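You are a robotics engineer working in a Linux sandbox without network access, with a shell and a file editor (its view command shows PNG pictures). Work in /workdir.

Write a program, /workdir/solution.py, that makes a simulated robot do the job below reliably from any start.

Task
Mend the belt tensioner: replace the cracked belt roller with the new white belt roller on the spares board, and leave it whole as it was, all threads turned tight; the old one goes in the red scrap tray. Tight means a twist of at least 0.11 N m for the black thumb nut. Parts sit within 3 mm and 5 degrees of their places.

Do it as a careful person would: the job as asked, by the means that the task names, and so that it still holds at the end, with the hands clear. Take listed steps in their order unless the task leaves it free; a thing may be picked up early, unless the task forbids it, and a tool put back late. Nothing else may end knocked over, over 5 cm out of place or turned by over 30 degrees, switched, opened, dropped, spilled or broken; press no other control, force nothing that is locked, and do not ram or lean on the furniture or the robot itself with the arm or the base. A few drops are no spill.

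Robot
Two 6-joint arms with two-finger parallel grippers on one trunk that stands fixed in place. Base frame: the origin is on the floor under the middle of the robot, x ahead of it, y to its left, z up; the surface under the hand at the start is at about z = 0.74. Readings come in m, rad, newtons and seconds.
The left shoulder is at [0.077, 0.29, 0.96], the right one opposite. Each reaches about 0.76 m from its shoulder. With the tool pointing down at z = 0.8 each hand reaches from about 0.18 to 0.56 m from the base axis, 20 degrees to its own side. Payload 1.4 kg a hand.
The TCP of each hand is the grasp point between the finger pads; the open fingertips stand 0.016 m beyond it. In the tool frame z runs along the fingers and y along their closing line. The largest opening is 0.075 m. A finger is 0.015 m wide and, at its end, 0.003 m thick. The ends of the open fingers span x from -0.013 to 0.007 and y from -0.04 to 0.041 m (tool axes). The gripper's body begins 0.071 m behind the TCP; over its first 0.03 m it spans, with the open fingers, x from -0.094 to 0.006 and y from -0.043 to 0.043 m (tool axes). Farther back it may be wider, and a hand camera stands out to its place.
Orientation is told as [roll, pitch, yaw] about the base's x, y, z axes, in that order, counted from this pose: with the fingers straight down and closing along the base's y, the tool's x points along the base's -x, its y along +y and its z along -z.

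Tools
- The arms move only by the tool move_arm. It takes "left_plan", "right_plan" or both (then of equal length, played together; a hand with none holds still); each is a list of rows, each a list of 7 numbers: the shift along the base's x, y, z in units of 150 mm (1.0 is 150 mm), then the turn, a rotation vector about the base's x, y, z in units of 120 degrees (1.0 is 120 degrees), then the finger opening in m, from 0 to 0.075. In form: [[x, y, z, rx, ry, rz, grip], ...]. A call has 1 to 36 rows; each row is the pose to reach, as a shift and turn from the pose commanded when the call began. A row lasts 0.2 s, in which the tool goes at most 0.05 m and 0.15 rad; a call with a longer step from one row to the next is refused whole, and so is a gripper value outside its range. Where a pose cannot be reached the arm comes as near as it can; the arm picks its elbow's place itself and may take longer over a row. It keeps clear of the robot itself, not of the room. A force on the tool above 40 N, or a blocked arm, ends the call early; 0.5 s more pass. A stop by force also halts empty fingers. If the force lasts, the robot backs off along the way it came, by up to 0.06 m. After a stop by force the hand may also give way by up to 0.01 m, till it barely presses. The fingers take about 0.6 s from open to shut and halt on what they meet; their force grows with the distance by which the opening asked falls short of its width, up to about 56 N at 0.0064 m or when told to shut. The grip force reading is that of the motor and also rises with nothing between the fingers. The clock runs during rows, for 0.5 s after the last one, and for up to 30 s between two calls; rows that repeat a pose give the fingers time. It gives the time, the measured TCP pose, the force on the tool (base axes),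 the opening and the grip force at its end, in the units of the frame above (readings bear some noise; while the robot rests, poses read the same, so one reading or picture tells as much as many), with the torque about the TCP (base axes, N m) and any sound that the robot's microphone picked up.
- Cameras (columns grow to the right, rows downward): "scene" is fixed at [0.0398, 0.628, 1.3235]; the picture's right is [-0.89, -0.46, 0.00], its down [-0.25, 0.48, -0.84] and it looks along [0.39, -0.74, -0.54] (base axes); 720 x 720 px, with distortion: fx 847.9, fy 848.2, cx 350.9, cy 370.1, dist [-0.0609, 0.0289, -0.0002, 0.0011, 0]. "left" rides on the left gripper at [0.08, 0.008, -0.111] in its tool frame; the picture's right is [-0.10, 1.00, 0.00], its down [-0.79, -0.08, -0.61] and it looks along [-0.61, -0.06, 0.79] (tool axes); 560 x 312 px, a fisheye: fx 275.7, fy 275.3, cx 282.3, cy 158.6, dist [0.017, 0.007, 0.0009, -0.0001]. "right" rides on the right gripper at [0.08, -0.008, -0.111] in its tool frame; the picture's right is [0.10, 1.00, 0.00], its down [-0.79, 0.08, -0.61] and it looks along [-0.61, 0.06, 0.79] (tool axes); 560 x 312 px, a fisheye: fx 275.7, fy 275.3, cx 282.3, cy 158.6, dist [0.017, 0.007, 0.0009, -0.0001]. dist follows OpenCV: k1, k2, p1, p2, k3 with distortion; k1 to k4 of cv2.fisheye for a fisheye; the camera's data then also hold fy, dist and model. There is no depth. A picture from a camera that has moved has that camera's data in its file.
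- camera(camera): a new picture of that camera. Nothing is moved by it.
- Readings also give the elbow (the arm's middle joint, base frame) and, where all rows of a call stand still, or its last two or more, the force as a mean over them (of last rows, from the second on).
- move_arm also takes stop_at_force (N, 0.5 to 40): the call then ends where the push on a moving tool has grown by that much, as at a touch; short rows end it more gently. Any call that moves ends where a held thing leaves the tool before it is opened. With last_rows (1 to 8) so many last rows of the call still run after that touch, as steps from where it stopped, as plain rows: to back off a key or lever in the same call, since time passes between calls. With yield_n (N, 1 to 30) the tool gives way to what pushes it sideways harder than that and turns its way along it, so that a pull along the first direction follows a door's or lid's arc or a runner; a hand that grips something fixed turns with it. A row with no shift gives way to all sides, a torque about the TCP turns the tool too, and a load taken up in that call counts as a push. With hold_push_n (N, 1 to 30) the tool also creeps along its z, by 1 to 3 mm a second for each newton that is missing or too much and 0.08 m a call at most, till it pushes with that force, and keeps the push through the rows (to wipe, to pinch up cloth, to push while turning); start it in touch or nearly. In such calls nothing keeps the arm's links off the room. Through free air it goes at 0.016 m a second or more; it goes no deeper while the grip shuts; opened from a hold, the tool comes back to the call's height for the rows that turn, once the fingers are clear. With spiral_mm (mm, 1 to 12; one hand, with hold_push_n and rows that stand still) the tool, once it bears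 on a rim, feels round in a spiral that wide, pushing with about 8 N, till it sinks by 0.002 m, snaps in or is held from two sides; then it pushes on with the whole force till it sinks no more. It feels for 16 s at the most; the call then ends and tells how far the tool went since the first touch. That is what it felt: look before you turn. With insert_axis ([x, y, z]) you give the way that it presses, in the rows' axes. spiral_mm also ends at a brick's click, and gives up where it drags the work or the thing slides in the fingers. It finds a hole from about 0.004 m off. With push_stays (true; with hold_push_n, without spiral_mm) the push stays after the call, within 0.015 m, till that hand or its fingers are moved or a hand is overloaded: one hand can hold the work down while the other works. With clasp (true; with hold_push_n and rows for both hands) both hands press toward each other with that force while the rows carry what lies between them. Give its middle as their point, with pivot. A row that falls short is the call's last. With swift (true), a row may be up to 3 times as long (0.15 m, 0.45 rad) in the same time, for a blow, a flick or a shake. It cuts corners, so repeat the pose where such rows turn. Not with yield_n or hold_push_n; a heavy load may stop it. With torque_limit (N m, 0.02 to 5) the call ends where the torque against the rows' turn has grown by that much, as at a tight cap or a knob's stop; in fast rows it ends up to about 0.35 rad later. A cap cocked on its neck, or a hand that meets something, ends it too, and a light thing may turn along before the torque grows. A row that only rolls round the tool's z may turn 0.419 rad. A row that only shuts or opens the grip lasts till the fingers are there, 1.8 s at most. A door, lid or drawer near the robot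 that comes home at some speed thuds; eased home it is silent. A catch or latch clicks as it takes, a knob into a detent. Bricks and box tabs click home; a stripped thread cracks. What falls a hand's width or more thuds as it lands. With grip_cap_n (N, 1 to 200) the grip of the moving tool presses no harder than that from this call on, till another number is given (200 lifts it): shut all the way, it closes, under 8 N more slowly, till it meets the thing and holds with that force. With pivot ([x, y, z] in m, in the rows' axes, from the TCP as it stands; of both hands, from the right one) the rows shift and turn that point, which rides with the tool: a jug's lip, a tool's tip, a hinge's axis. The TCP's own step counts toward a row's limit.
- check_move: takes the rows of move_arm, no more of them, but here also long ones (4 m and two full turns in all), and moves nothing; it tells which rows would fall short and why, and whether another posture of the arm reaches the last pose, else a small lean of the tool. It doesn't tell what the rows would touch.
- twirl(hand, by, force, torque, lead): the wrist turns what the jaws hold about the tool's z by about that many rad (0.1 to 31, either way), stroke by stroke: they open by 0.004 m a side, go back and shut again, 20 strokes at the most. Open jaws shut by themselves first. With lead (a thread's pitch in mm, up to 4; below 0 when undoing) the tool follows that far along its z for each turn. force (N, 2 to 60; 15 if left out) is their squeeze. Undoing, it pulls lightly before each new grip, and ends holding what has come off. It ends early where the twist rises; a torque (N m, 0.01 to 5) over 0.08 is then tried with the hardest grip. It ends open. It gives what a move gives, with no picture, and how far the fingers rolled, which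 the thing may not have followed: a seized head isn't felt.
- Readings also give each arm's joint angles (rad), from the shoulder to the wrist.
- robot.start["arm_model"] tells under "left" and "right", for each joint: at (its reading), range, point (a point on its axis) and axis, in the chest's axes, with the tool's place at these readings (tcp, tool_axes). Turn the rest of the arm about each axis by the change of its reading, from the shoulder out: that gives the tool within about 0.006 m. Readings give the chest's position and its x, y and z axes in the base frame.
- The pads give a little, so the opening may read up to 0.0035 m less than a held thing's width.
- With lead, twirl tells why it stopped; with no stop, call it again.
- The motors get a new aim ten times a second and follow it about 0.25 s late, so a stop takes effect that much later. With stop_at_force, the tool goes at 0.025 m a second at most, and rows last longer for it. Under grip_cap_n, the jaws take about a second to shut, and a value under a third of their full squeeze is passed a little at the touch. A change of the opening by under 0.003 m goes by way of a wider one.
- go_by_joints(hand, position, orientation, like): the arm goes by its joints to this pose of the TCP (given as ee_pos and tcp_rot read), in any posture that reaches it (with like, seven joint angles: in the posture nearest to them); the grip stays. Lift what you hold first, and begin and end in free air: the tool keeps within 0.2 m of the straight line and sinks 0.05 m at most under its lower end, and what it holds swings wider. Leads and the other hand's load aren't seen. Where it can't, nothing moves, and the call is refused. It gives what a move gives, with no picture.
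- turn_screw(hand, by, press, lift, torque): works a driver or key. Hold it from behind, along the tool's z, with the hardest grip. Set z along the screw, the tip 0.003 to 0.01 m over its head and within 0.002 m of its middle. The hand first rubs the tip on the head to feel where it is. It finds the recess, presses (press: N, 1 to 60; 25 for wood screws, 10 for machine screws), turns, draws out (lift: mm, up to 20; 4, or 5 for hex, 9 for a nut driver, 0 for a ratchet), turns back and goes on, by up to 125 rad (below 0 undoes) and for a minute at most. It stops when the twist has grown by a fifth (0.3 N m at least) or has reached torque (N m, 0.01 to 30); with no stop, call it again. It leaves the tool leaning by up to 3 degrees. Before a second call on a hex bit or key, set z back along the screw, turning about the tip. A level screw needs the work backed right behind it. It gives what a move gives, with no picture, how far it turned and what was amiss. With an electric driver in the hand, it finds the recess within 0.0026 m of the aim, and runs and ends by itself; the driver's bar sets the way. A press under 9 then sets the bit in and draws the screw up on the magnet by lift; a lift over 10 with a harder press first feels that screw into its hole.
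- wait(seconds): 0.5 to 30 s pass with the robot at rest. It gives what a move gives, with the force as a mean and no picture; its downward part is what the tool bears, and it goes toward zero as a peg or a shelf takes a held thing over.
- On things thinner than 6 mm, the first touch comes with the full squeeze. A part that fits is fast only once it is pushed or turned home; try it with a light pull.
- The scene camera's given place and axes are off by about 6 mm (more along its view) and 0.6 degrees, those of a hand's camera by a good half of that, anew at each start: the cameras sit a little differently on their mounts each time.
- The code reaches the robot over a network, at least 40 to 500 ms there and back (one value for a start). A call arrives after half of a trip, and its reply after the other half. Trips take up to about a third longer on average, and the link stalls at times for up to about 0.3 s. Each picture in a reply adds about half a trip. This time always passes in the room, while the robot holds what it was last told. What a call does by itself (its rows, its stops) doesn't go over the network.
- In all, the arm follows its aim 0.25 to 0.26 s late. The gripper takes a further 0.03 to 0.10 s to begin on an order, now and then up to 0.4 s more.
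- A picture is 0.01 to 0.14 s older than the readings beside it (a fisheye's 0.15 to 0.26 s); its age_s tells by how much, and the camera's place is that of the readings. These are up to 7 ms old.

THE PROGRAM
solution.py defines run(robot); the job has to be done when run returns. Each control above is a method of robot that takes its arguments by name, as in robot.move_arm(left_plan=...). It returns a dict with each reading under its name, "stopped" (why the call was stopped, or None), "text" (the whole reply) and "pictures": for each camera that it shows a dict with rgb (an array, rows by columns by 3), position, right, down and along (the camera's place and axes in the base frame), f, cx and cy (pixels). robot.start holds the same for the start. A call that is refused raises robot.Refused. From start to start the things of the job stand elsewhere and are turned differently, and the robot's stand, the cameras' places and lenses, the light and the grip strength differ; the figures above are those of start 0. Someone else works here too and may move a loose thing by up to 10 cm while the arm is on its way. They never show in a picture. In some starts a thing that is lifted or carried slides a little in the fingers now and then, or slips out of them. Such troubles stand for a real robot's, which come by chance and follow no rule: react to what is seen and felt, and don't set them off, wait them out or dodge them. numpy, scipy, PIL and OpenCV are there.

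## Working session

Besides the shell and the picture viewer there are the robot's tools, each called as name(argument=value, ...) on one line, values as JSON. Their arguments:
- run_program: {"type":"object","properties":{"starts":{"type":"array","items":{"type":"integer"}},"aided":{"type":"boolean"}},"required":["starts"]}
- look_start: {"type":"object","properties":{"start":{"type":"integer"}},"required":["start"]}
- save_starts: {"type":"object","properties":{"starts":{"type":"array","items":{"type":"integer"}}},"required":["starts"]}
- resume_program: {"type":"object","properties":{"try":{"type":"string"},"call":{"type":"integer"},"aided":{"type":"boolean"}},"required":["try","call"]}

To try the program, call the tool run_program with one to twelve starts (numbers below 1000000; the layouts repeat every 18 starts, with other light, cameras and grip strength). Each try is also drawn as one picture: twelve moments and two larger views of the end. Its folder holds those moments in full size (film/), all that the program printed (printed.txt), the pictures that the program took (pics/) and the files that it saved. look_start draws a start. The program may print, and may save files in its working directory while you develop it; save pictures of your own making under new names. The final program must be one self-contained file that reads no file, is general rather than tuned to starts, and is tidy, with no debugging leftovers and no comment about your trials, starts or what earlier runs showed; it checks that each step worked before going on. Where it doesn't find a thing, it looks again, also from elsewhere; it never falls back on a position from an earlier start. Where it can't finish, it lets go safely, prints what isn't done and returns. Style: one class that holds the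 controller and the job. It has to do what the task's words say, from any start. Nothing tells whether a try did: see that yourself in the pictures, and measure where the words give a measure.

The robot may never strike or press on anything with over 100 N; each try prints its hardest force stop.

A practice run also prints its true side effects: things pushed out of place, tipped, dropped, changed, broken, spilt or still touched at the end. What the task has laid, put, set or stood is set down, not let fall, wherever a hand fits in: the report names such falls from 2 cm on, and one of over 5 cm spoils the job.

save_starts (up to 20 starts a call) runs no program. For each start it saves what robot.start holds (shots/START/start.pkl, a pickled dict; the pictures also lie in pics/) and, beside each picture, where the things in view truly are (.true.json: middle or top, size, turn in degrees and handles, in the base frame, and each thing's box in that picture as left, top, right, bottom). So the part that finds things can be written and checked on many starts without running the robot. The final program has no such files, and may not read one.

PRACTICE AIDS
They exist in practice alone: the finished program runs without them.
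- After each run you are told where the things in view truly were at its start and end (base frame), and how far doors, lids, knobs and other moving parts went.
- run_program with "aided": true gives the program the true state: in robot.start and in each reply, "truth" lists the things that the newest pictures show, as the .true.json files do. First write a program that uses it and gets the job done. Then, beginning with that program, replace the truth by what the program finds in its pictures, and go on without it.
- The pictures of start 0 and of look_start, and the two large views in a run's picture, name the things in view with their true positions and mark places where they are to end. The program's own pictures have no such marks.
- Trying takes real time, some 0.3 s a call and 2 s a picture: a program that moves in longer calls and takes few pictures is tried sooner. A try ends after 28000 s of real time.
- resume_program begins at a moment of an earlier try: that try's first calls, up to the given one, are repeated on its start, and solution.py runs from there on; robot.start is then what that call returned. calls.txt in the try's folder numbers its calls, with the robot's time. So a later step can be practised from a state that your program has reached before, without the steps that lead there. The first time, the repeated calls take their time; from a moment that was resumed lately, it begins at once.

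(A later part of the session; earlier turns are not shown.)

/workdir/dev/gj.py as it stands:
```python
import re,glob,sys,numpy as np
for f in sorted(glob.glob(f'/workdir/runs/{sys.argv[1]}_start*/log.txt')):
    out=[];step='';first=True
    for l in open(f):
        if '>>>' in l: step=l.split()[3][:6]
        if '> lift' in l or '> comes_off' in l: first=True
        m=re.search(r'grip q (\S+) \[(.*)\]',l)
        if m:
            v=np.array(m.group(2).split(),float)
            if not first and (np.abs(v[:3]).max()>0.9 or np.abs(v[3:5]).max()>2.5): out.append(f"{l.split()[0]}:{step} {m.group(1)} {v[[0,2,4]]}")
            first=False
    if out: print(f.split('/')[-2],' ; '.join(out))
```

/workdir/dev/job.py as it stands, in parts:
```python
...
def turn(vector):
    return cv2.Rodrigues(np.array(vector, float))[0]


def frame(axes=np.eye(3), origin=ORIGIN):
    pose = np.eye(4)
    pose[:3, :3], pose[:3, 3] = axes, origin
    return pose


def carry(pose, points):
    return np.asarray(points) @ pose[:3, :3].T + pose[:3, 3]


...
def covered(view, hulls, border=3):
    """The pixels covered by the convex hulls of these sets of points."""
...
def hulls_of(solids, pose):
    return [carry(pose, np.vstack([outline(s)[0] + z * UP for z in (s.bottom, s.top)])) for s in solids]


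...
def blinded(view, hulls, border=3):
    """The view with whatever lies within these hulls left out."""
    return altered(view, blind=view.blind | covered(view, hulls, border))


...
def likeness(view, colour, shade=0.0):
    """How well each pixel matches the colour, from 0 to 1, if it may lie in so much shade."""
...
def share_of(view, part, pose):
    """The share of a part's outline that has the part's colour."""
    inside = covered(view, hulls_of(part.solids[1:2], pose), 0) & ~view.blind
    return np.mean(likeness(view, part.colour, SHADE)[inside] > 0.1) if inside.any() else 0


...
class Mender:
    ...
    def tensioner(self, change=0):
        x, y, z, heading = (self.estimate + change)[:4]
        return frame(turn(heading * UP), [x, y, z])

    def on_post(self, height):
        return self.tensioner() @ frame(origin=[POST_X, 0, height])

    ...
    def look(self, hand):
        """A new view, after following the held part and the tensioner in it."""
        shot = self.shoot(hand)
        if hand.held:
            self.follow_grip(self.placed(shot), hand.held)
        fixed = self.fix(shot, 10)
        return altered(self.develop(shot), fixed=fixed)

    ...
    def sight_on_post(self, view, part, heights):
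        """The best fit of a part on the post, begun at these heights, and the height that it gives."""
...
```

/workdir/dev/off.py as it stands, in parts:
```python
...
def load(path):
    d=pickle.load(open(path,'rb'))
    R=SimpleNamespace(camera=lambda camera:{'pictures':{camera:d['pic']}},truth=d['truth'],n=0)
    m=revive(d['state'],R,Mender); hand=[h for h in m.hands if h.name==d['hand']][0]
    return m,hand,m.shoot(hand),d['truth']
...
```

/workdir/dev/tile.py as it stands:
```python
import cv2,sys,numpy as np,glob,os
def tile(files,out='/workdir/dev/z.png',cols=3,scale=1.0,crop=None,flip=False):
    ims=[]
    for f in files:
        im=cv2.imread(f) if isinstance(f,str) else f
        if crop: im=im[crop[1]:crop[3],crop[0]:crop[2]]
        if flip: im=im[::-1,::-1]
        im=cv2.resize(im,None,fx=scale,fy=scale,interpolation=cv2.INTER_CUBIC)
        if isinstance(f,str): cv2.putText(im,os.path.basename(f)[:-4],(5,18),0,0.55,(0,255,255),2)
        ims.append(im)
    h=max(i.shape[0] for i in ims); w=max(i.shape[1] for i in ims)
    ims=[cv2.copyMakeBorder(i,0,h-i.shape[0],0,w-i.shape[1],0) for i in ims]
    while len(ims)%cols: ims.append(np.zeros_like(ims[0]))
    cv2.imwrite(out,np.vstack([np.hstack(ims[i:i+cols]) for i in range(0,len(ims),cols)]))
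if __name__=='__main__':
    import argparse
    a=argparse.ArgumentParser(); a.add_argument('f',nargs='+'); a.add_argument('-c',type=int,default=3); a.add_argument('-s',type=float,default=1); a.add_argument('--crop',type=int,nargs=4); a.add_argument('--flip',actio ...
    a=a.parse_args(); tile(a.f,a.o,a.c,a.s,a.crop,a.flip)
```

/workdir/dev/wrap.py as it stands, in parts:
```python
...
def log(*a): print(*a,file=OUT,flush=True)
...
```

```bash
cd /workdir; sed -n 195,222p runs/020_start500005/log.txt | cut -c1-240; echo; grep -n "" runs/020_start300006/log.txt | awk -F'[: ]+' '$2>=305 && $2<=337' | cut -c1-260 | grep -v " \. [lr] "
```

```text
 143    368  . r 1 {'grip_cap_n': 45} at [-0.   0.6 59.5] lag [-0.6  1.3 -0.1] F [-4.9, -2.8, 1.6] Tz 0.01 w 34.8 40.8 
 143    368  > lift right cracked roller
 144    372   . r 12  at [-1.2  1.5 98.2] lag [-0.1  0.3  3.1] F [0.4, -0.6, -3.7] Tz 0.02 w 34.8 41.1 
 145    372   grip q 0.72/49 [ 1.2 -0.3  0.6 -0.1 -4.5  0. ]
 145    372   fix True q 1.00/136 tool [-0.5 -0.8 -0.5 -0.   0.  -0.1] base [-0.1 -0.1  0.   0. ]
 145    372   held cracked roller est rel post [-1.1  1.  80.5] err [-0.1 -0.1 -0.6] true rel post [-1.3  0.3 81. ] tilt 5/0
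 146    376  . r 15  at [-33.5 243.9 118. ] lag [ 1.5 -1.1 -0.1] F [-5.1, -9.6, -0.8] Tz -0.03 w 34.8 40.9 
 147    376  grip q 0.74/49 [-0.2 -0.   0.5 -0.1  0.9  0. ]
 147    376  fix False q 0.96/55 tool [0. 0. 0. 0. 0. 0.] base [0. 0. 0. 0.]
 147    376  held cracked roller est rel post [-32.4 243.9 100.4] err [ 0.5 -0.9  2.4] true rel post [-36.3 244.3  98. ] tilt 1/4
 147    376  locate scrap tray q 0.78/99 z 1.2 err [-2.2  0.4  1.2] true rel post [-41.3 245.3   0. ] tilt 0/0
 147    376  > put_down right <[302.3 113.3 744.7] 0> 1.571
 148    381   . r 18  at [-39.  244.2  44.9] lag [-0.8  1.  -2.1] F [-1.0, -1.1, 3.9] Tz -0.04 w 34.8 41.5 
 149    381   grip q 0.79/49 [-0.5 -0.1  0.3  0.   0.1 -0. ]
 149    381   fix False q 0.95/23 tool [0. 0. 0. 0. 0. 0.] base [0. 0. 0. 0.]
 149    381   held cracked roller est rel post [-38.5 244.6  27. ] err [-2.5  0.7  3. ] true rel post [-39.3 243.3  24. ] tilt 0/4
 150    384   . r 7  at [-40.5 245.3  28.2] lag [-1.1  1.7 -2.2] F [-1.7, -4.5, 1.6] Tz -0.01 w 34.8 41.1 
 151    386   . r 6 {'hold_push_n': 3} at [-41.3 245.1  24.9] lag [-0.3  1.9  1.2] F [-1.1, -2.4, 6.6] Tz -0.02 w 34.8 41.0 
 152    387   . r 6 {'stop_at_force': 0.5} at [-41.2 245.5  26. ] lag [0. 0. 0.] F [-0.1, 0.1, 1.2] Tz 0.03 w 34.8 41.3 stopped in row 3 (right hand): the force on the tool changed by as muc
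 153    388   . r 1  at [-41.  245.4  26. ] lag [-0.2  0.1  0. ] F [-0.9, -2.4, 1.0] Tz -0.03 w 55.7 0.0 
 154    390   . r 7  at [-41.1 245.1  56.8] lag [-0.   0.2  4.3] F [0.8, 0.4, -3.1] Tz -0.04 w 55.7 0.0 
 155    390   fix False q 0.78/34 tool [0. 0. 0. 0. 0. 0.] base [0. 0. 0. 0.]
 155    390   locate cracked roller q 0.84/67 z 8.0 err [-2.4  2.   4. ] true rel post [-42.3 244.3   4. ] tilt 0/0
 155    390 >>> fit_new_roller
 155    390  > plan_carry white roller <[ 342.5 -133.   782.5] 0>
 155    390  < plan_carry [right <[ 2.   0.  23.7] 10> -0.873]
 155    390  > approach right white roller <[ 2.   0.  23.7] 10> -0.873
 156    394   . r 27  at [-43.4 163.2 115. ] lag [0. 0. 0.] F [4.4, 7.0, -0.4] Tz -0.04 w 55.7 0.1  right hand out of reach, approached as far as the arm can: row 6 (row 6: joint 6 at its end (1 is at the shoulder); short by 0.016 m and 0.0

442: 305    720  > tighten right <[ 0.1  0.  19.5] 5> 1.222 -1.047
447: 309    723  < tighten True
450: 311    726 > let_go
451: 311    726 >>> survey 1
464: 333    766  fix True q 0.99/159 tool [ 0.2 -0.1  0.6  0.1  0.  -0. ] base [ 5.2 -2.1 -0.2  0.1]
465: 333    766  fix True q 0.99/154 tool [ 0.4 -0.3  0.8  0.2 -0.  -0. ] base [-1.   1.5 -0.3 -0.1]
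466: 333    766  fix True q 0.98/176 tool [ 0.7  0.   0.3 -0.1 -0.   0.1] base [ 0.2 -0.3 -0.1  0.2]
467: 333    766  fix True q 1.00/189 tool [ 0.5 -0.5 -0.   0.   0.1  0. ] base [-0.7  0.6  0.   0. ]
468: 333    766  fix True q 1.00/189 tool [-0.2  1.7 -1.4  0.1  0.   0.2] base [-0.5  0.9 -0.   0.1]
469: 333    766  fix True q 0.94/88 tool [ 0.9  0.5  1.8  0.1 -0.1  0.1] base [-1.   0.3  0.3 -0. ]
470: 333    766  fix True q 0.98/212 tool [ 0.7 -0.7  1.1 -0.  -0.2  0.2] base [-0.3  0.3  0.3  0. ]
471: 333    766  fix True q 0.90/140 tool [-0.4  0.1  0.8  0.2  0.  -0.2] base [-0.3 -0.4 -0.1 -0.1]
472: 333    766  fix True q 0.98/183 tool [-0.5  0.1  0.2 -0.   0.  -0. ] base [ 0.1 -0.1 -0.   0. ]
473: 333    766  fix True q 1.00/186 tool [-0.  -0.3 -0.2  0.  -0.  -0. ] base [-0.1 -0.   0.  -0. ]
474: 333    766  > inspect_post
476: 335    776   fix True q 0.99/145 tool [-0.2 -0.   0.6 -0.1 -0.   0.1] base [-0.  -0.1 -0.  -0.1]
477: 335    776  STATE {'thumb nut': np.float64(62.8)} {} <[374.7 -40.  739.2] 0> -86
478: 335    776 STATE {'thumb nut': np.float64(62.8)} {'scrap tray': '<[425.4 171.4 739.7] 0>', 'spares board': '<[ 408.2 -260.9  740.1] 0>', 'white roller': '<[ 573.7 -136.7  743.5] 45>', 'cracked roller': '<[428.9 171.4 740.8] 0>'} <[374.7 -40.  739.2] 0> -8
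479: 335    776 >>> remove_nut
480: 335    776  > plan_strokes [left right] [<[ 0.1  0.  19.5] 5> <[ 1.2  0.  19.3] 10> <[ 2.2  0.  19.1] 15> <[ 3.3  0.  18.7] 20> <[ 4.3  0.  18.3] 25>]
481: 335    776  < plan_strokes [right <[ 0.1  0.  19.5] 5> -1.047 1.222]
482: 335    776  > approach right thumb nut <[ 0.1  0.  19.5] 5> -1.047
484: 337    792   fix True q 0.92/190 tool [ 0.4  1.4 -0.6  0.1 -0.1 -0.1] base [ 0.  -0.   0.1  0. ]
485: 337    792   locate thumb nut q 0.98/48 z 63.5 err [-0.7  0.1 -0.5] true rel post [ 0.7 -0.1 64. ] tilt 0/0
```

```bash
cd /workdir; grep -B14 -A14 "!!!" runs/020_start700001/log.txt | cut -c1-240; echo; grep -B10 -A1 "!!!" runs/020_start300006/log.txt | cut -c1-240
```

```text
 136    354   . r 7  at [ 0.6 -0.5 60.2] lag [-0.7  2.1 -0.8] F [-0.4, -0.7, 2.6] Tz -0.01 w 55.9 0.0 
 137    354   fix True q 0.96/150 tool [-0.5  0.  -0.2  0.  -0.   0. ] base [ 0.1  0.  -0.2  0. ]
 137    354   locate cracked roller q 0.96/150 z 43.0 err [-0.8  0.3  0. ] true rel post [ 0.8 -0.3 43. ] tilt 0/0
 138    357  . r 1 {'grip_cap_n': 45} at [ 0.1 -0.9 59.3] lag [-0.8  2.5  0.1] F [1.2, 0.3, 2.7] Tz -0.05 w 34.9 38.8 
 138    357  > lift right cracked roller
 139    360   . r 12  at [-1.2  1.3 99.3] lag [0.1 0.2 2.9] F [-0.2, -0.5, -3.7] Tz 0.04 w 34.9 39.1 
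 140    360   grip q 0.65/49 [-0.3 -0.   0.2 -0.1 -5.9  0. ]
 140    360   fix True q 0.99/146 tool [-0.9 -0.7 -0.5  0.  -0.  -0. ] base [-0.1 -0.2  0.1  0. ]
 140    360   held cracked roller est rel post [-0.8  2.9 81.5] err [-0.2  0.3 -0.6] true rel post [-1.2  1.7 82. ] tilt 6/0
 141    364  . r 14  at [-71.3 227.4 118.5] lag [ 1.  -1.3 -0.3] F [-3.6, -8.8, -2.2] Tz -0.08 w 34.9 38.7 
 142    364  grip q 0.60/50 [-0.2 -0.1  0.4 -0.1 -0.2  0. ]
 142    364  fix False q 0.00/0 tool [0. 0. 0. 0. 0. 0.] base [0. 0. 0. 0.]
 142    364  held cracked roller est rel post [-71.3 228.5 100.7] err [ 2.5 -0.4  0.7] true rel post [-74.2 228.7 100. ] tilt 1/6
 142    364  locate scrap tray q 0.48/102 z -1.8 err [-8.8 -3.  -1.8] true rel post [-59.2 240.7   0. ] tilt 0/0
 142    364  !!! Setback the scrap tray is not where it was
 142    364 > let_go
 142    364  > set_aside right
 142    364   > free_spot right cracked roller <[ 0.7 -0.  24.7] 8>
 142    364   < free_spot <[ 260.  -180.   739.8] 0>
 143    371   . r 17  at [ -93.6 -103.2  116.5] lag [-1.3  0.1  1.7] F [-0.4, 0.1, -0.9] Tz -0.06 w 34.9 38.7 
 144    371   grip q 0.66/50 [-0.2 -0.   0.3 -0.3 -0.1  0. ]
 144    371   fix False q 1.00/55 tool [0. 0. 0. 0. 0. 0.] base [0. 0. 0. 0.]
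 144    371   held cracked roller est rel post [ -93.1 -102.1   98.4] err [ 0.2  1.1 -2.6] true rel post [ -93.2 -103.3  101. ] tilt 0/7
 144    371   > put_down right <[ 260.  -180.   739.8] 0> 0.873
 145    376    . r 19  at [-94.4 -93.5  39.7] lag [ 0.1  0.6 -0.1] F [-0.3, 0.5, 3.0] Tz -0.02 w 34.9 39.1 
 146    376    grip q 0.64/50 [-0.4 -0.   0.4 -0.1 -0.7  0. ]
 146    376    fix False q 1.00/45 tool [0. 0. 0. 0. 0. 0.] base [0. 0. 0. 0.]
 146    376    held cracked roller est rel post [-93.8 -91.7  21.3] err [-0.6  1.3 -2.7] true rel post [-93.2 -93.3  24. ] tilt 0/7
 147    379    . r 7  at [-93.9 -92.7  22.5] lag [0.8 0.  0.8] F [0.0, -0.3, 3.1] Tz 0.02 w 34.9 39.2 

 426   1023  . r 1  at [-1.1  0.9 80.8] lag [ 1.  -1.   0.7] F [0.9, 1.0, -1.7] Tz -0.1 w 41.8 0.1 
 427   1028  . r 24  at [ 0.3  1.5 79.7] lag [-0.5 -1.4  1.9] F [3.1, 3.2, -3.1] Tz 0.05 w 41.8 0.1 
 428   1028  fix True q 0.67/173 tool [-0.1 -0.1 -0.1 -0.  -0.  -0. ] base [ 0.  0. -0.  0.]
 428   1028  locate thumb nut q 0.92/48 z 69.2 err [-0.7  0.1 -0.8] true rel post [ 0.7 -0.1 70. ] tilt 0/0
 429   1031  . r 1 {'grip_cap_n': 25} at [-0.6  0.5 80.2] lag [ 0.2 -0.5  1.4] F [0.4, 0.4, 0.5] Tz 0.06 w 24.5 21.0 
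 430   1036  . r 21  at [ 2.1 -0.2 82.6] lag [-2.2  0.  -0.8] F [-2.8, -3.2, -1.6] Tz -0.04 w 24.5 21.7 
 431   1037  . r 1  at [ 1.6 -0.6 83.1] lag [-1.8  0.4 -1.2] F [2.1, 1.8, 1.0] Tz -0.05 w 41.7 0.0 
 432   1042  . r 24  at [ 0.4  1.3 81.4] lag [-0.5 -1.3  0.8] F [6.1, 4.2, -1.5] Tz 0.1 w 41.7 0.1 
 433   1042  fix True q 0.73/174 tool [ 0.1 -0.  -0.  -0.  -0.  -0. ] base [-0.  0. -0.  0.]
 433   1042  locate thumb nut q 0.23/48 z 72.6 err [  6.3 -75.9   8.6] true rel post [-6.3 75.9 64. ] tilt 0/0
 433   1042  !!! Setback the thumb nut is not where it was
 433   1042 > let_go
```

```bash
cd /workdir; cat dev/off.py; grep -A45 "!!!" runs/020_start300006/log.txt | cut -c1-330 | grep -E "STATE|>"; grep -B32 "!!!" runs/020_start300006/log.txt | head -24| cut -c1-200
```

```text
"""Offline look at logged shots."""
import sys,os,pickle,glob; sys.path.insert(0,'/workdir/dev')
cwd=os.getcwd(); os.chdir('/tmp'); import wrap; os.chdir(cwd)
from wrap import *
from tile import tile
def load(path):
    d=pickle.load(open(path,'rb'))
    R=SimpleNamespace(camera=lambda camera:{'pictures':{camera:d['pic']}},truth=d['truth'],n=0)
    m=revive(d['state'],R,Mender); hand=[h for h in m.hands if h.name==d['hand']][0]
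    return m,hand,m.shoot(hand),d['truth']
def canvas(view,scale=2,gain=1):
    im=np.clip(view.rgb*gain,0,255).astype(np.uint8)[:,:,::-1].copy()
    im=cv2.resize(im,None,fx=scale,fy=scale,interpolation=cv2.INTER_CUBIC)
    c,_=cv2.findContours(cv2.resize(view.blind.astype(np.uint8),None,fx=scale,fy=scale,interpolation=cv2.INTER_NEAREST),cv2.RETR_LIST,cv2.CHAIN_APPROX_SIMPLE); cv2.drawContours(im,c,-1,(255,0,255),1)
    return im
def draw(im,view,thing,pose,col=(0,255,0),scale=2):
    e,uv,n=edges_in_view(view,partial(solid_edges,thing.solids),pose)
    for p in uv: cv2.circle(im,tuple(np.round(((p+.5)*scale-.5)*16).astype(int)),14,col,-1,cv2.LINE_AA,4)
    return im
def show(paths,cols=2,gain=1,scale=2,out='/workdir/dev/z.png',crop=None,final=1):
    ims=[]
    for p in paths:
        m,h,shot,tr=load(p)
        if h.mount is None: im=canvas(shot,scale,gain)
        else:
            v=m.look(h); im=canvas(v,scale,gain); draw(im,v,TENSIONER,m.tensioner(),(0,255,0) if v.fixed else (0,0,255),scale)
            for t in {**m.places,**m.stack}:
                if t is not h.held:
                    try: m.locate(v,t)
                    except Setback: pass
                    draw(im,v,t,m.pose_of(t),(0,255,255),scale)
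            if h.held: draw(im,v,h.held,v.tool@h.grip,(255,255,0),scale)
        if crop: im=im[crop[1]*scale:crop[3]*scale,crop[0]*scale:crop[2]*scale].copy()
        cv2.putText(im,p.split('/')[-3]+'/'+p[-8:-4],(5,18),0,0.55,(0,255,255),2); ims.append(im)
    tile(ims,out,cols,final)
if __name__=='__main__':
    import argparse
    a=argparse.ArgumentParser(); a.add_argument('f',nargs='+'); a.add_argument('-c',type=int,default=2); a.add_argument('-g',type=float,default=1); a.add_argument('-s',type=int,default=2); a.add_argument('-z',type=float,default=1); a.add_argument('--crop',type=int,nargs=4)
    a=a.parse_args(); P=[]
    for f in a.f:
        r,ns=f.split(':'); P+=[f'/workdir/runs/{r.split("/")[0]:0>3}_start{r.split("/")[1]}/v/{int(n):04d}.pkl' for n in ns.split(',')]
    show(P,a.c,a.g,a.s,crop=a.crop,final=a.z)
 433   1042 > let_go
 433   1042 >>> survey 2
 455   1083  > inspect_post
 457   1094  STATE {'white roller': 43.0} {} <[375.6 -37.9 739.3] 0> -85
 457   1094 STATE {'white roller': 43.0} {'scrap tray': '<[425.5 173.9 739.1] 0>', 'spares board': '<[ 410.3 -258.3  739.1] 0>', 'cracked roller': '<[429.5 172.6 739.5] 0>', 'thumb nut': '<[ 476.3 -167.3  738.2] 0>'} <[375.6 -37.9 739.3] 0> -85
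 457   1094 >>> start_nut
 457   1094  > plan_carry thumb nut <[378.7 -75.8 803.3] 0>
 457   1094  < plan_carry [right <[ 0.1  0.  19.5] 5> 0.873]
 457   1094  > approach right thumb nut <[ 0.1  0.  19.5] 5> 0.873
 408    975  fix True q 0.74/171 tool [ 0.2  0.1  0.1 -0.  -0.  -0. ] base [-0. -0. -0.  0.]
 408    975  locate thumb nut q 0.98/48 z 67.4 err [-0.7  0.1 -1.6] true rel post [ 0.7 -0.1 69. ] tilt 0/0
 409    977  . r 1 {'grip_cap_n': 25} at [-2.1  0.3 78.7] lag [ 2.2 -0.2  1.5] F [1.2, 1.3, 0.2] Tz 0.01 w 24.5 21.3 
 410    982  . r 21  at [-0.7 -0.4 79. ] lag [0.5 0.3 1.4] F [4.6, 4.9, 0.2] Tz -0.09 w 24.5 21.0 
 411    983  . r 1  at [ 0.1 -0.7 78.7] lag [-0.3  0.5  1.6] F [-2.6, -0.3, -2.5] Tz -0.06 w 41.8 0.0 
 412    988  . r 24  at [-0.8  0.7 79.2] lag [ 0.7 -0.7  1.3] F [6.5, 5.2, -2.4] Tz 0.07 w 41.8 0.1 
 413    988  fix True q 0.70/170 tool [ 0.1  0.3  0.  -0.  -0.  -0. ] base [-0. -0.  0.  0.]
 413    988  locate thumb nut q 0.96/48 z 67.9 err [-0.7  0.1 -1.1] true rel post [ 0.7 -0.1 69. ] tilt 0/0
 414    990  . r 1 {'grip_cap_n': 25} at [-1.3  0.6 79.1] lag [ 1.3 -0.2  1.4] F [2.6, 2.2, 0.2] Tz 0.07 w 24.7 20.8 
 415    995  . r 21  at [-0.2 -0.3 79.6] lag [0.  0.1 1.2] F [3.4, 3.7, -0.2] Tz -0.11 w 24.6 22.4 
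 416    996  . r 1  at [-0.5 -0.4 80. ] lag [0.2 0.2 0.8] F [2.7, 2.5, -0.9] Tz -0.04 w 41.7 0.2 
 417   1002  . r 24  at [ 0.2  1.4 79.4] lag [-0.4 -1.4  1.4] F [3.1, 2.0, -1.4] Tz 0.06 w 41.7 0.2 
 418   1002  fix True q 0.67/171 tool [-0.1 -0.1 -0.1 -0.  -0.  -0. ] base [ 0.  0. -0.  0.]
 418   1002  locate thumb nut q 0.92/48 z 68.2 err [-0.7  0.1 -0.8] true rel post [ 0.7 -0.1 69. ] tilt 0/0
 419   1004  . r 1 {'grip_cap_n': 25} at [-1.6  0.4 79.9] lag [ 1.2 -0.5  0.9] F [1.5, 1.1, 0.1] Tz 0.1 w 25.1 22.0 
 420   1009  . r 21  at [-0.7  0.3 80.3] lag [ 0.5 -0.4  0.9] F [4.4, 5.0, -2.2] Tz -0.11 w 25.1 21.7 
 421   1010  . r 1  at [-0.4 -0.  80.3] lag [ 0.2 -0.1  0.9] F [-2.3, 0.3, -1.9] Tz -0.07 w 41.9 0.1 
 422   1015  . r 24  at [-0.5  1.3 79. ] lag [ 0.4 -1.3  2.3] F [-1.4, -0.8, -2.7] Tz 0.08 w 41.9 0.1 
 423   1015  fix True q 0.67/169 tool [-0.2 -0.  -0.1 -0.  -0.  -0. ] base [ 0.  0. -0.  0.]
 423   1015  locate thumb nut q 0.96/48 z 68.6 err [-0.7  0.1 -1.4] true rel post [ 0.7 -0.1 70. ] tilt 0/0
 424   1017  . r 1 {'grip_cap_n': 25} at [-1.2  0.1 79.9] lag [ 0.8 -0.1  1.3] F [4.1, 3.7, -0.5] Tz 0.05 w 24.6 20.5 
 425   1022  . r 21  at [-1.3  0.9 80.7] lag [ 1.1 -0.9  0.9] F [5.5, 5.6, 0.5] Tz -0.05 w 24.6 21.1 
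 426   1023  . r 1  at [-1.1  0.9 80.8] lag [ 1.  -1.   0.7] F [0.9, 1.0, -1.7] Tz -0.1 w 41.8 0.1 
 427   1028  . r 24  at [ 0.3  1.5 79.7] lag [-0.5 -1.4  1.9] F [3.1, 3.2, -3.1] Tz 0.05 w 41.8 0.1 
```

```bash
cd /workdir; python3 dev/off.py 20/300006:335,424,428,433,457 700001 -z 1 -c 2 2>&1 | tail -5; python3 dev/off.py 20/300006:335,428,433,457 -z 1.4 -c 2
```

```text
Traceback (most recent call last):
  File "/workdir/dev/off.py", line 41, in <module>
    r,ns=f.split(':'); P+=[f'/workdir/runs/{r.split("/")[0]:0>3}_start{r.split("/")[1]}/v/{int(n):04d}.pkl' for n in ns.split(',')]
    ^^^^
ValueError: not enough values to unpack (expected 2, got 1)
```

View /workdir/dev/z.png

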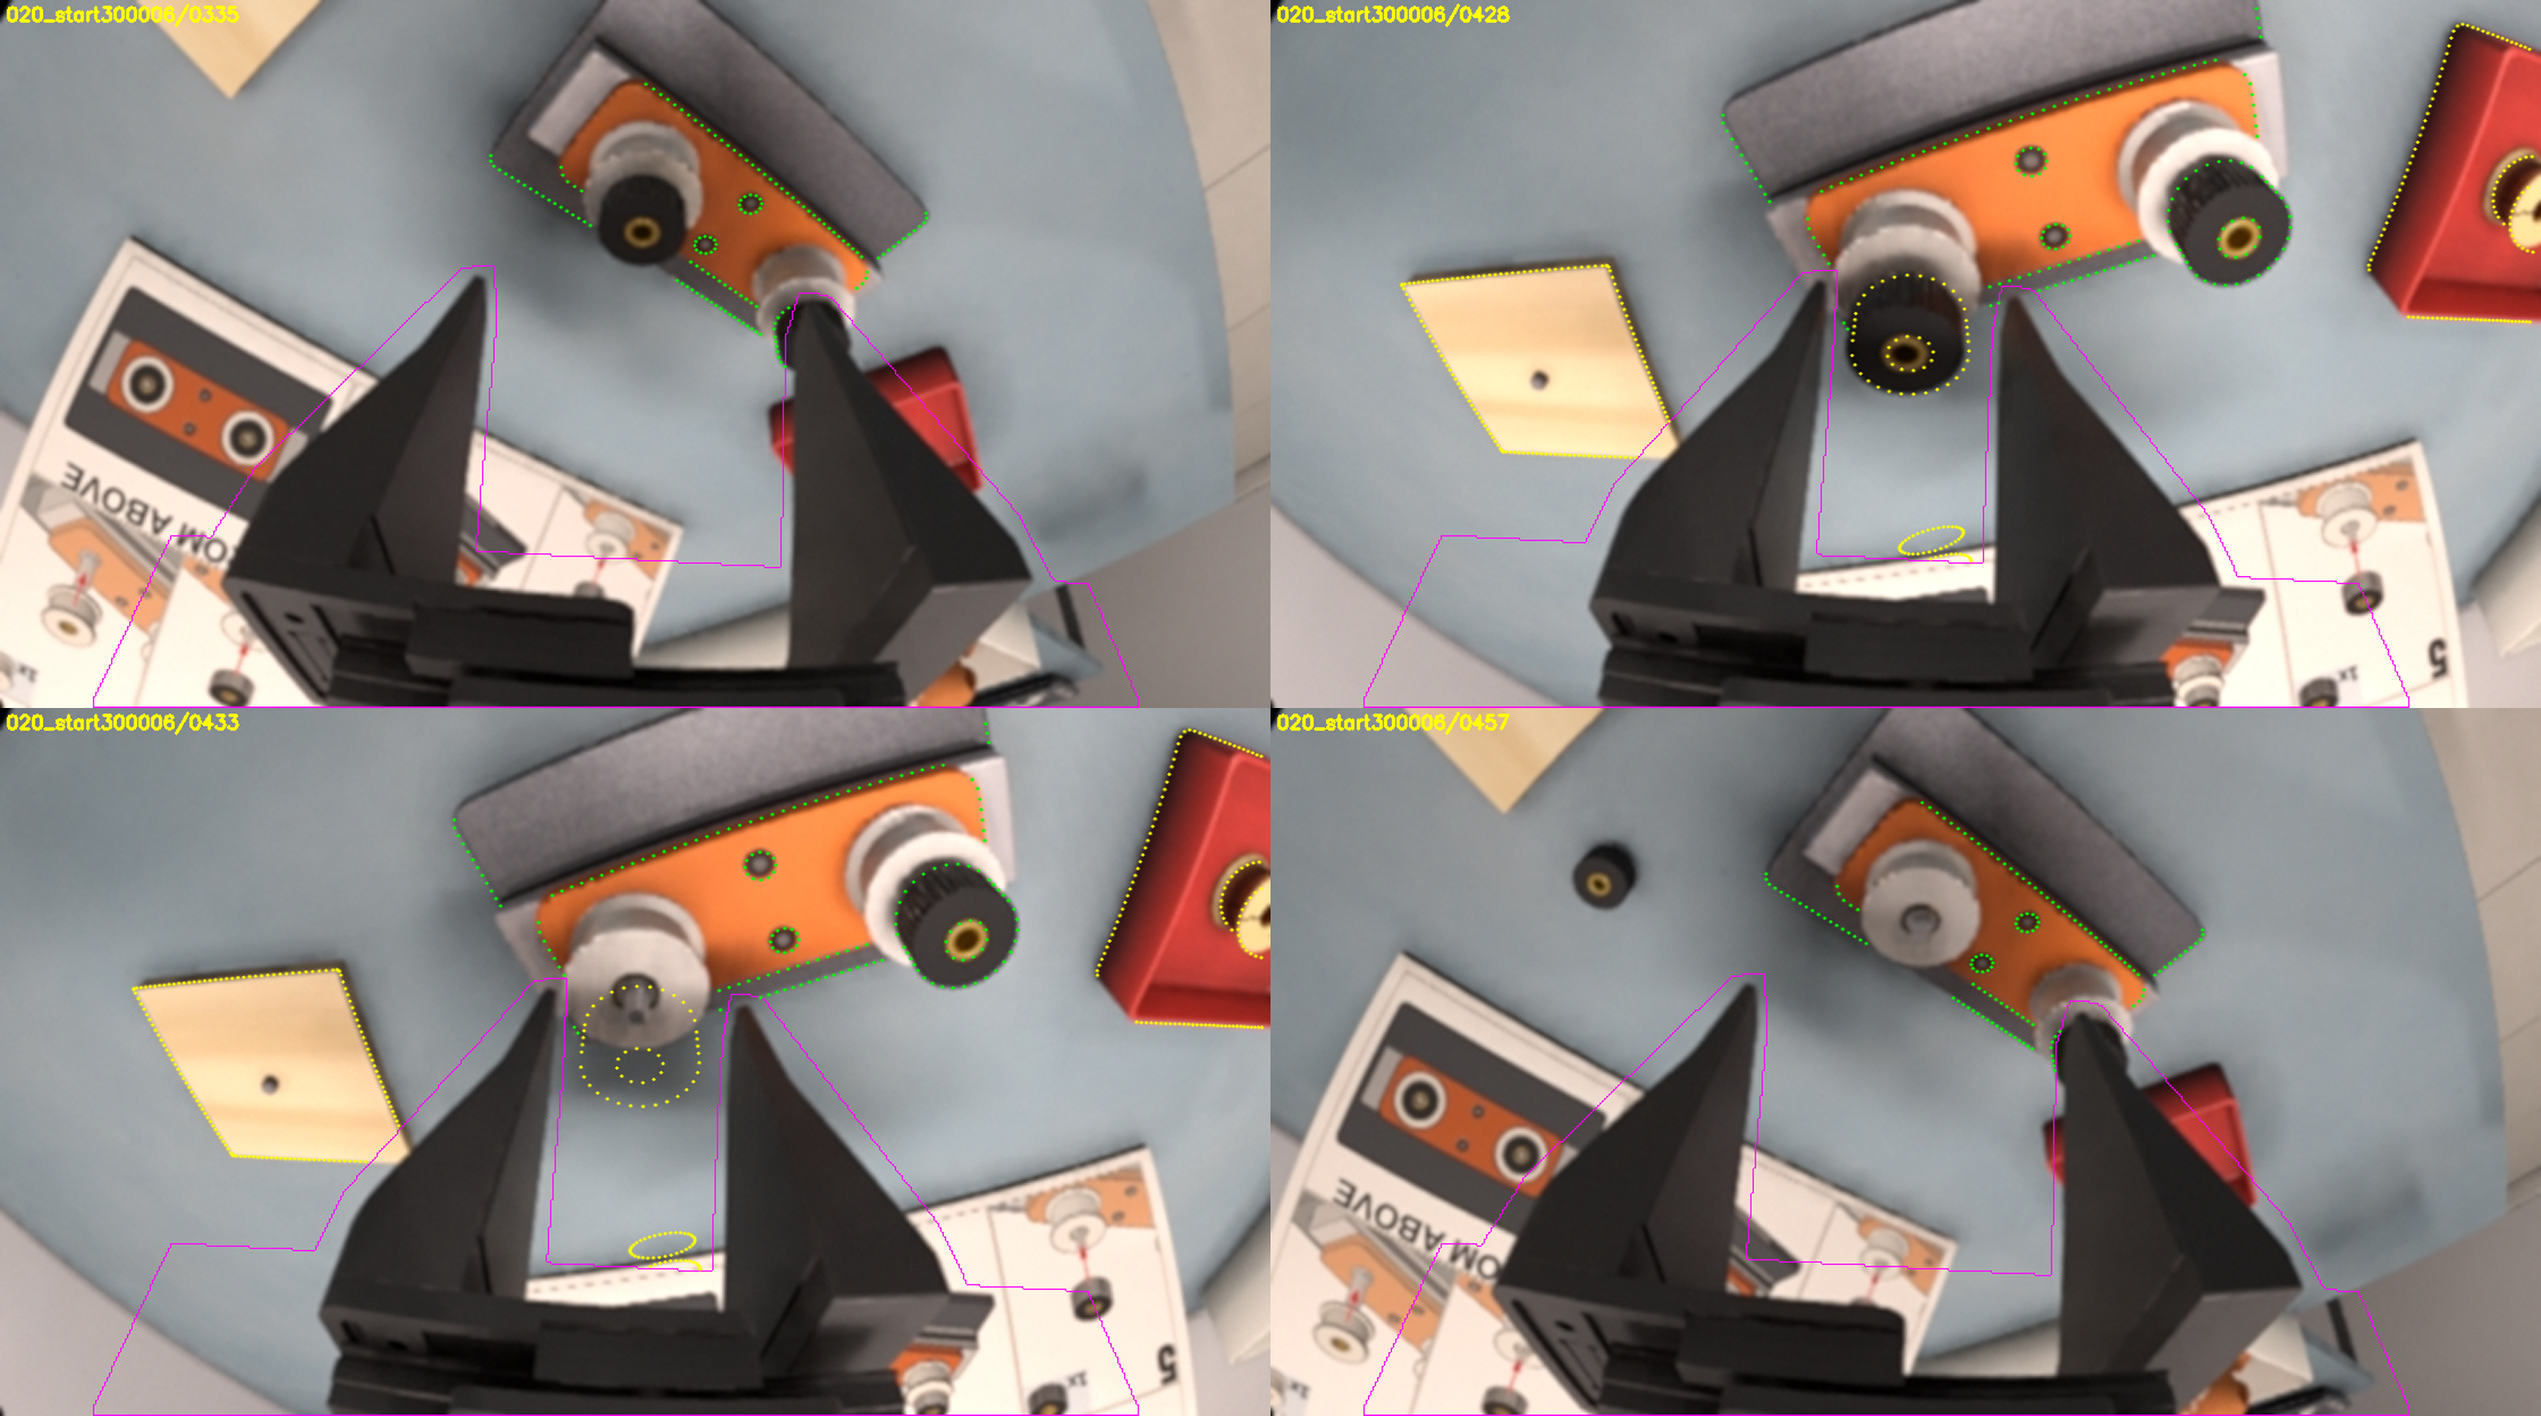

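```bash
cd /workdir; cat > dev/t9.py <<'E'
"""post inspection margins over all logged inspect_post views"""
import re
from off import *
rows=[]
for d in sorted(glob.glob('/workdir/runs/0[12]*_start*')):
    if not os.path.exists(d+'/log.txt') or int(d.split('/')[-1][:3])<19: continue
    for n in sorted(set(int(l.split()[0]) for l in open(d+'/log.txt') if ' STATE ' in l)):
        p=f'{d}/v/{n:04d}.pkl'
        if not os.path.exists(p): continue
        m,h,shot,tr=load(p); v=m.look(h)
        tb=[t for t in tr if t['name']=='tensioner base'][0]; B=frame(turn([0,0,tb['yaw']*DEG]),[*tb['centre'][:2],.74]); post=carry(B,[POST_X,0,0])
        on={t['name'][:5]:round((t['centre'][2]-.74)*1e3) for t in tr if 'centre' in t and norm(np.array(t['centre'][:2])-post[:2])<.01}
        nut,hn=m.sight_on_post(v,NUT,np.linspace(NUT_SEAT,STUD_TOP,3)); w=v
        if nut.quality>.65: w=blinded(v,hulls_of(NUT.solids,nut.pose),1)
        sp,hs=m.sight_on_post(w,NEW_ROLLER,np.linspace(ROLLER_SEAT,NUT_SEAT,4))
        so,ho=m.sight_on_post(w,OLD_ROLLER,np.linspace(ROLLER_SEAT,NUT_SEAT,4))
        ins=covered(w,hulls_of(SPOOL,m.on_post(ROLLER_SEAT)),0)&covered(w,hulls_of([PLATE._replace(bottom=.04)],m.tensioner()),0)&~w.blind
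        org=np.mean(likeness(w,ORANGE,SHADE)[ins]>.1)
        rows.append((str(sorted(on)),d[-14:],n,nut.quality,hn*1e3,sp.quality,sp.count,hs*1e3,so.quality,ho*1e3,org,share_of(w,OLD_ROLLER,sp.pose),share_of(w,NEW_ROLLER,sp.pose)))
pickle.dump(rows,open('/tmp/t9.pkl','wb'))
for k in sorted(set(r[0] for r in rows)):
    a=np.array([r[3:] for r in rows if r[0]==k]); print(k,len(a)); np.set_printoptions(precision=2)
    print('   nutq nuth newq cnt h oldq h orange brown white'); print('   min',a.min(0)); print('   med',np.median(a,0)); print('   max',a.max(0))
for r in rows:
    if r[5]<.72 and ('white' in r[0] or 'crack' in r[0]): print(*r[:3],np.array(r[3:]))
E
cd dev; time python3 t9.py; python3 gj.py 020; python3 - <<'E'
import pickle,glob
for p in sorted(glob.glob('/workdir/runs/020_start300006/v/04[2-4]*.pkl')):
    d=pickle.load(open(p,'rb')); print(p[-8:],[(t['centre'],t['tilt']) for t in d['truth'] if t['name']=='black thumb nut'])
E
```

```text
['black', 'crack'] 24
   nutq nuth newq cnt h oldq h orange brown white
   min [ 0.92 62.97  0.77 42.   40.89  0.65 41.36  0.11  0.76  0.  ]
   med [ 1.   63.69  0.9  43.   41.63  0.76 42.83  0.13  0.99  0.  ]
   max [ 1.   64.51  1.   46.   42.4   0.87 44.34  0.23  1.    0.  ]
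['black', 'white'] 26
   nutq nuth newq cnt h oldq h orange brown white
   min [ 0.96 62.65  0.53 42.   41.1   0.65 42.77  0.    0.    0.55]
   med [ 1.   66.37  0.81 43.   42.21  0.81 44.09  0.02  0.    1.  ]
   max [ 1.   69.84  0.94 53.   43.16  0.91 44.73  0.05  0.32  1.  ]
['crack'] 1
   nutq nuth newq cnt h oldq h orange brown white
   min [ 0.06 65.77  0.72 69.   42.22  0.65 42.32  0.1   0.83  0.08]
   med [ 0.06 65.77  0.72 69.   42.22  0.65 42.32  0.1   0.83  0.08]
   max [ 0.06 65.77  0.72 69.   42.22  0.65 42.32  0.1   0.83  0.08]
['white'] 31
   nutq nuth newq cnt h oldq h orange brown white
   min [ 0.06 61.39  0.66 65.   41.54  0.6  42.15  0.    0.    0.8 ]
   med [ 0.19 67.14  0.86 66.   42.87  0.9  43.09  0.02  0.01  0.97]
   max [ 0.27 73.11  0.95 70.   43.83  0.95 44.22  0.05  0.03  1.  ]
[] 8
   nutq nuth newq cnt h oldq h orange brown white
   min [ 0.13 57.16  0.13 66.   41.36  0.17 49.93  0.79  0.    0.05]
   med [ 0.2  66.04  0.19 67.   54.91  0.21 59.66  0.81  0.    0.11]
   max [ 0.23 72.56  0.29 67.   68.21  0.31 69.31  0.84  0.    0.38]
['crack'] /019_start2345 172 [ 0.06 65.77  0.72 69.   42.22  0.65 42.32  0.1   0.83  0.08]
['white'] /020_start2345 196 [ 0.08 65.82  0.66 68.   42.87  0.71 43.16  0.03  0.01  0.92]
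['black', 'white'] /020_start2345 352 [ 1.   63.72  0.69 45.   42.19  0.65 44.07  0.03  0.05  0.88]
['black', 'white'] 20_start300006 335 [ 1.   62.76  0.53 43.   41.99  0.69 42.77  0.    0.    1.  ]
['black', 'white'] 20_start300006 487 [ 1.   68.76  0.65 42.   41.96  0.81 42.98  0.    0.    0.99]
['black', 'white'] 20_start900016 333 [ 1.   63.95  0.7  44.   43.02  0.91 44.19  0.03  0.    1.  ]
020_start100003 147:scrap_ 0.65/49 [ 0.5  0.2 -3.6] ; 149:scrap_ 0.73/48 [-1.   0.1  2.1]
020_start200002 184:fit_ne 0.71/50 [-0.2 -0.1  5. ]
020_start400011 174:fit_ne 0.75/48 [-0.9 -0.2  3. ]
020_start700001 190:scrap_ 0.74/49 [ 1.   0.  -6.2]
020_start7001 147:scrap_ 0.85/49 [ 0.1  0.1 -2.6] ; 225:start_ 0.88/28 [1.9 0.6 0.9]
020_start800011 192:fit_ne 0.72/47 [ 0.2 -0.1 -3.5]
0423.pkl [([0.383, 0.0, 0.812], 0), ([0.39, -0.076, 0.818], 0)]
0428.pkl [([0.383, 0.0, 0.812], 0), ([0.39, -0.076, 0.818], 0)]
0433.pkl [([0.383, 0.0, 0.812], 0), ([0.488, -0.166, 0.748], 0)]
0436.pkl [([0.383, 0.0, 0.812], 0), ([0.488, -0.166, 0.748], 0)]
0438.pkl [([0.383, 0.0, 0.812], 0), ([0.488, -0.166, 0.748], 0)]
0440.pkl [([0.383, 0.0, 0.812], 0), ([0.488, -0.166, 0.748], 0)]
0442.pkl [([0.383, 0.0, 0.812], 0), ([0.488, -0.166, 0.748], 0)]
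0444.pkl [([0.383, 0.0, 0.812], 0), ([0.488, -0.166, 0.748], 0)]
0447.pkl [([0.383, 0.0, 0.812], 0), ([0.488, -0.166, 0.748], 0)]
0449.pkl [([0.383, 0.0, 0.812], 0), ([0.488, -0.166, 0.748], 0)]
real	0m36.712s
user	0m35.984s
sys	0m0.997s
```

```bash
cd /workdir; python3 dev/off.py 20/700001:142 20/500005:147 -z 0.7 -c 2
```

```text
(no output)
```

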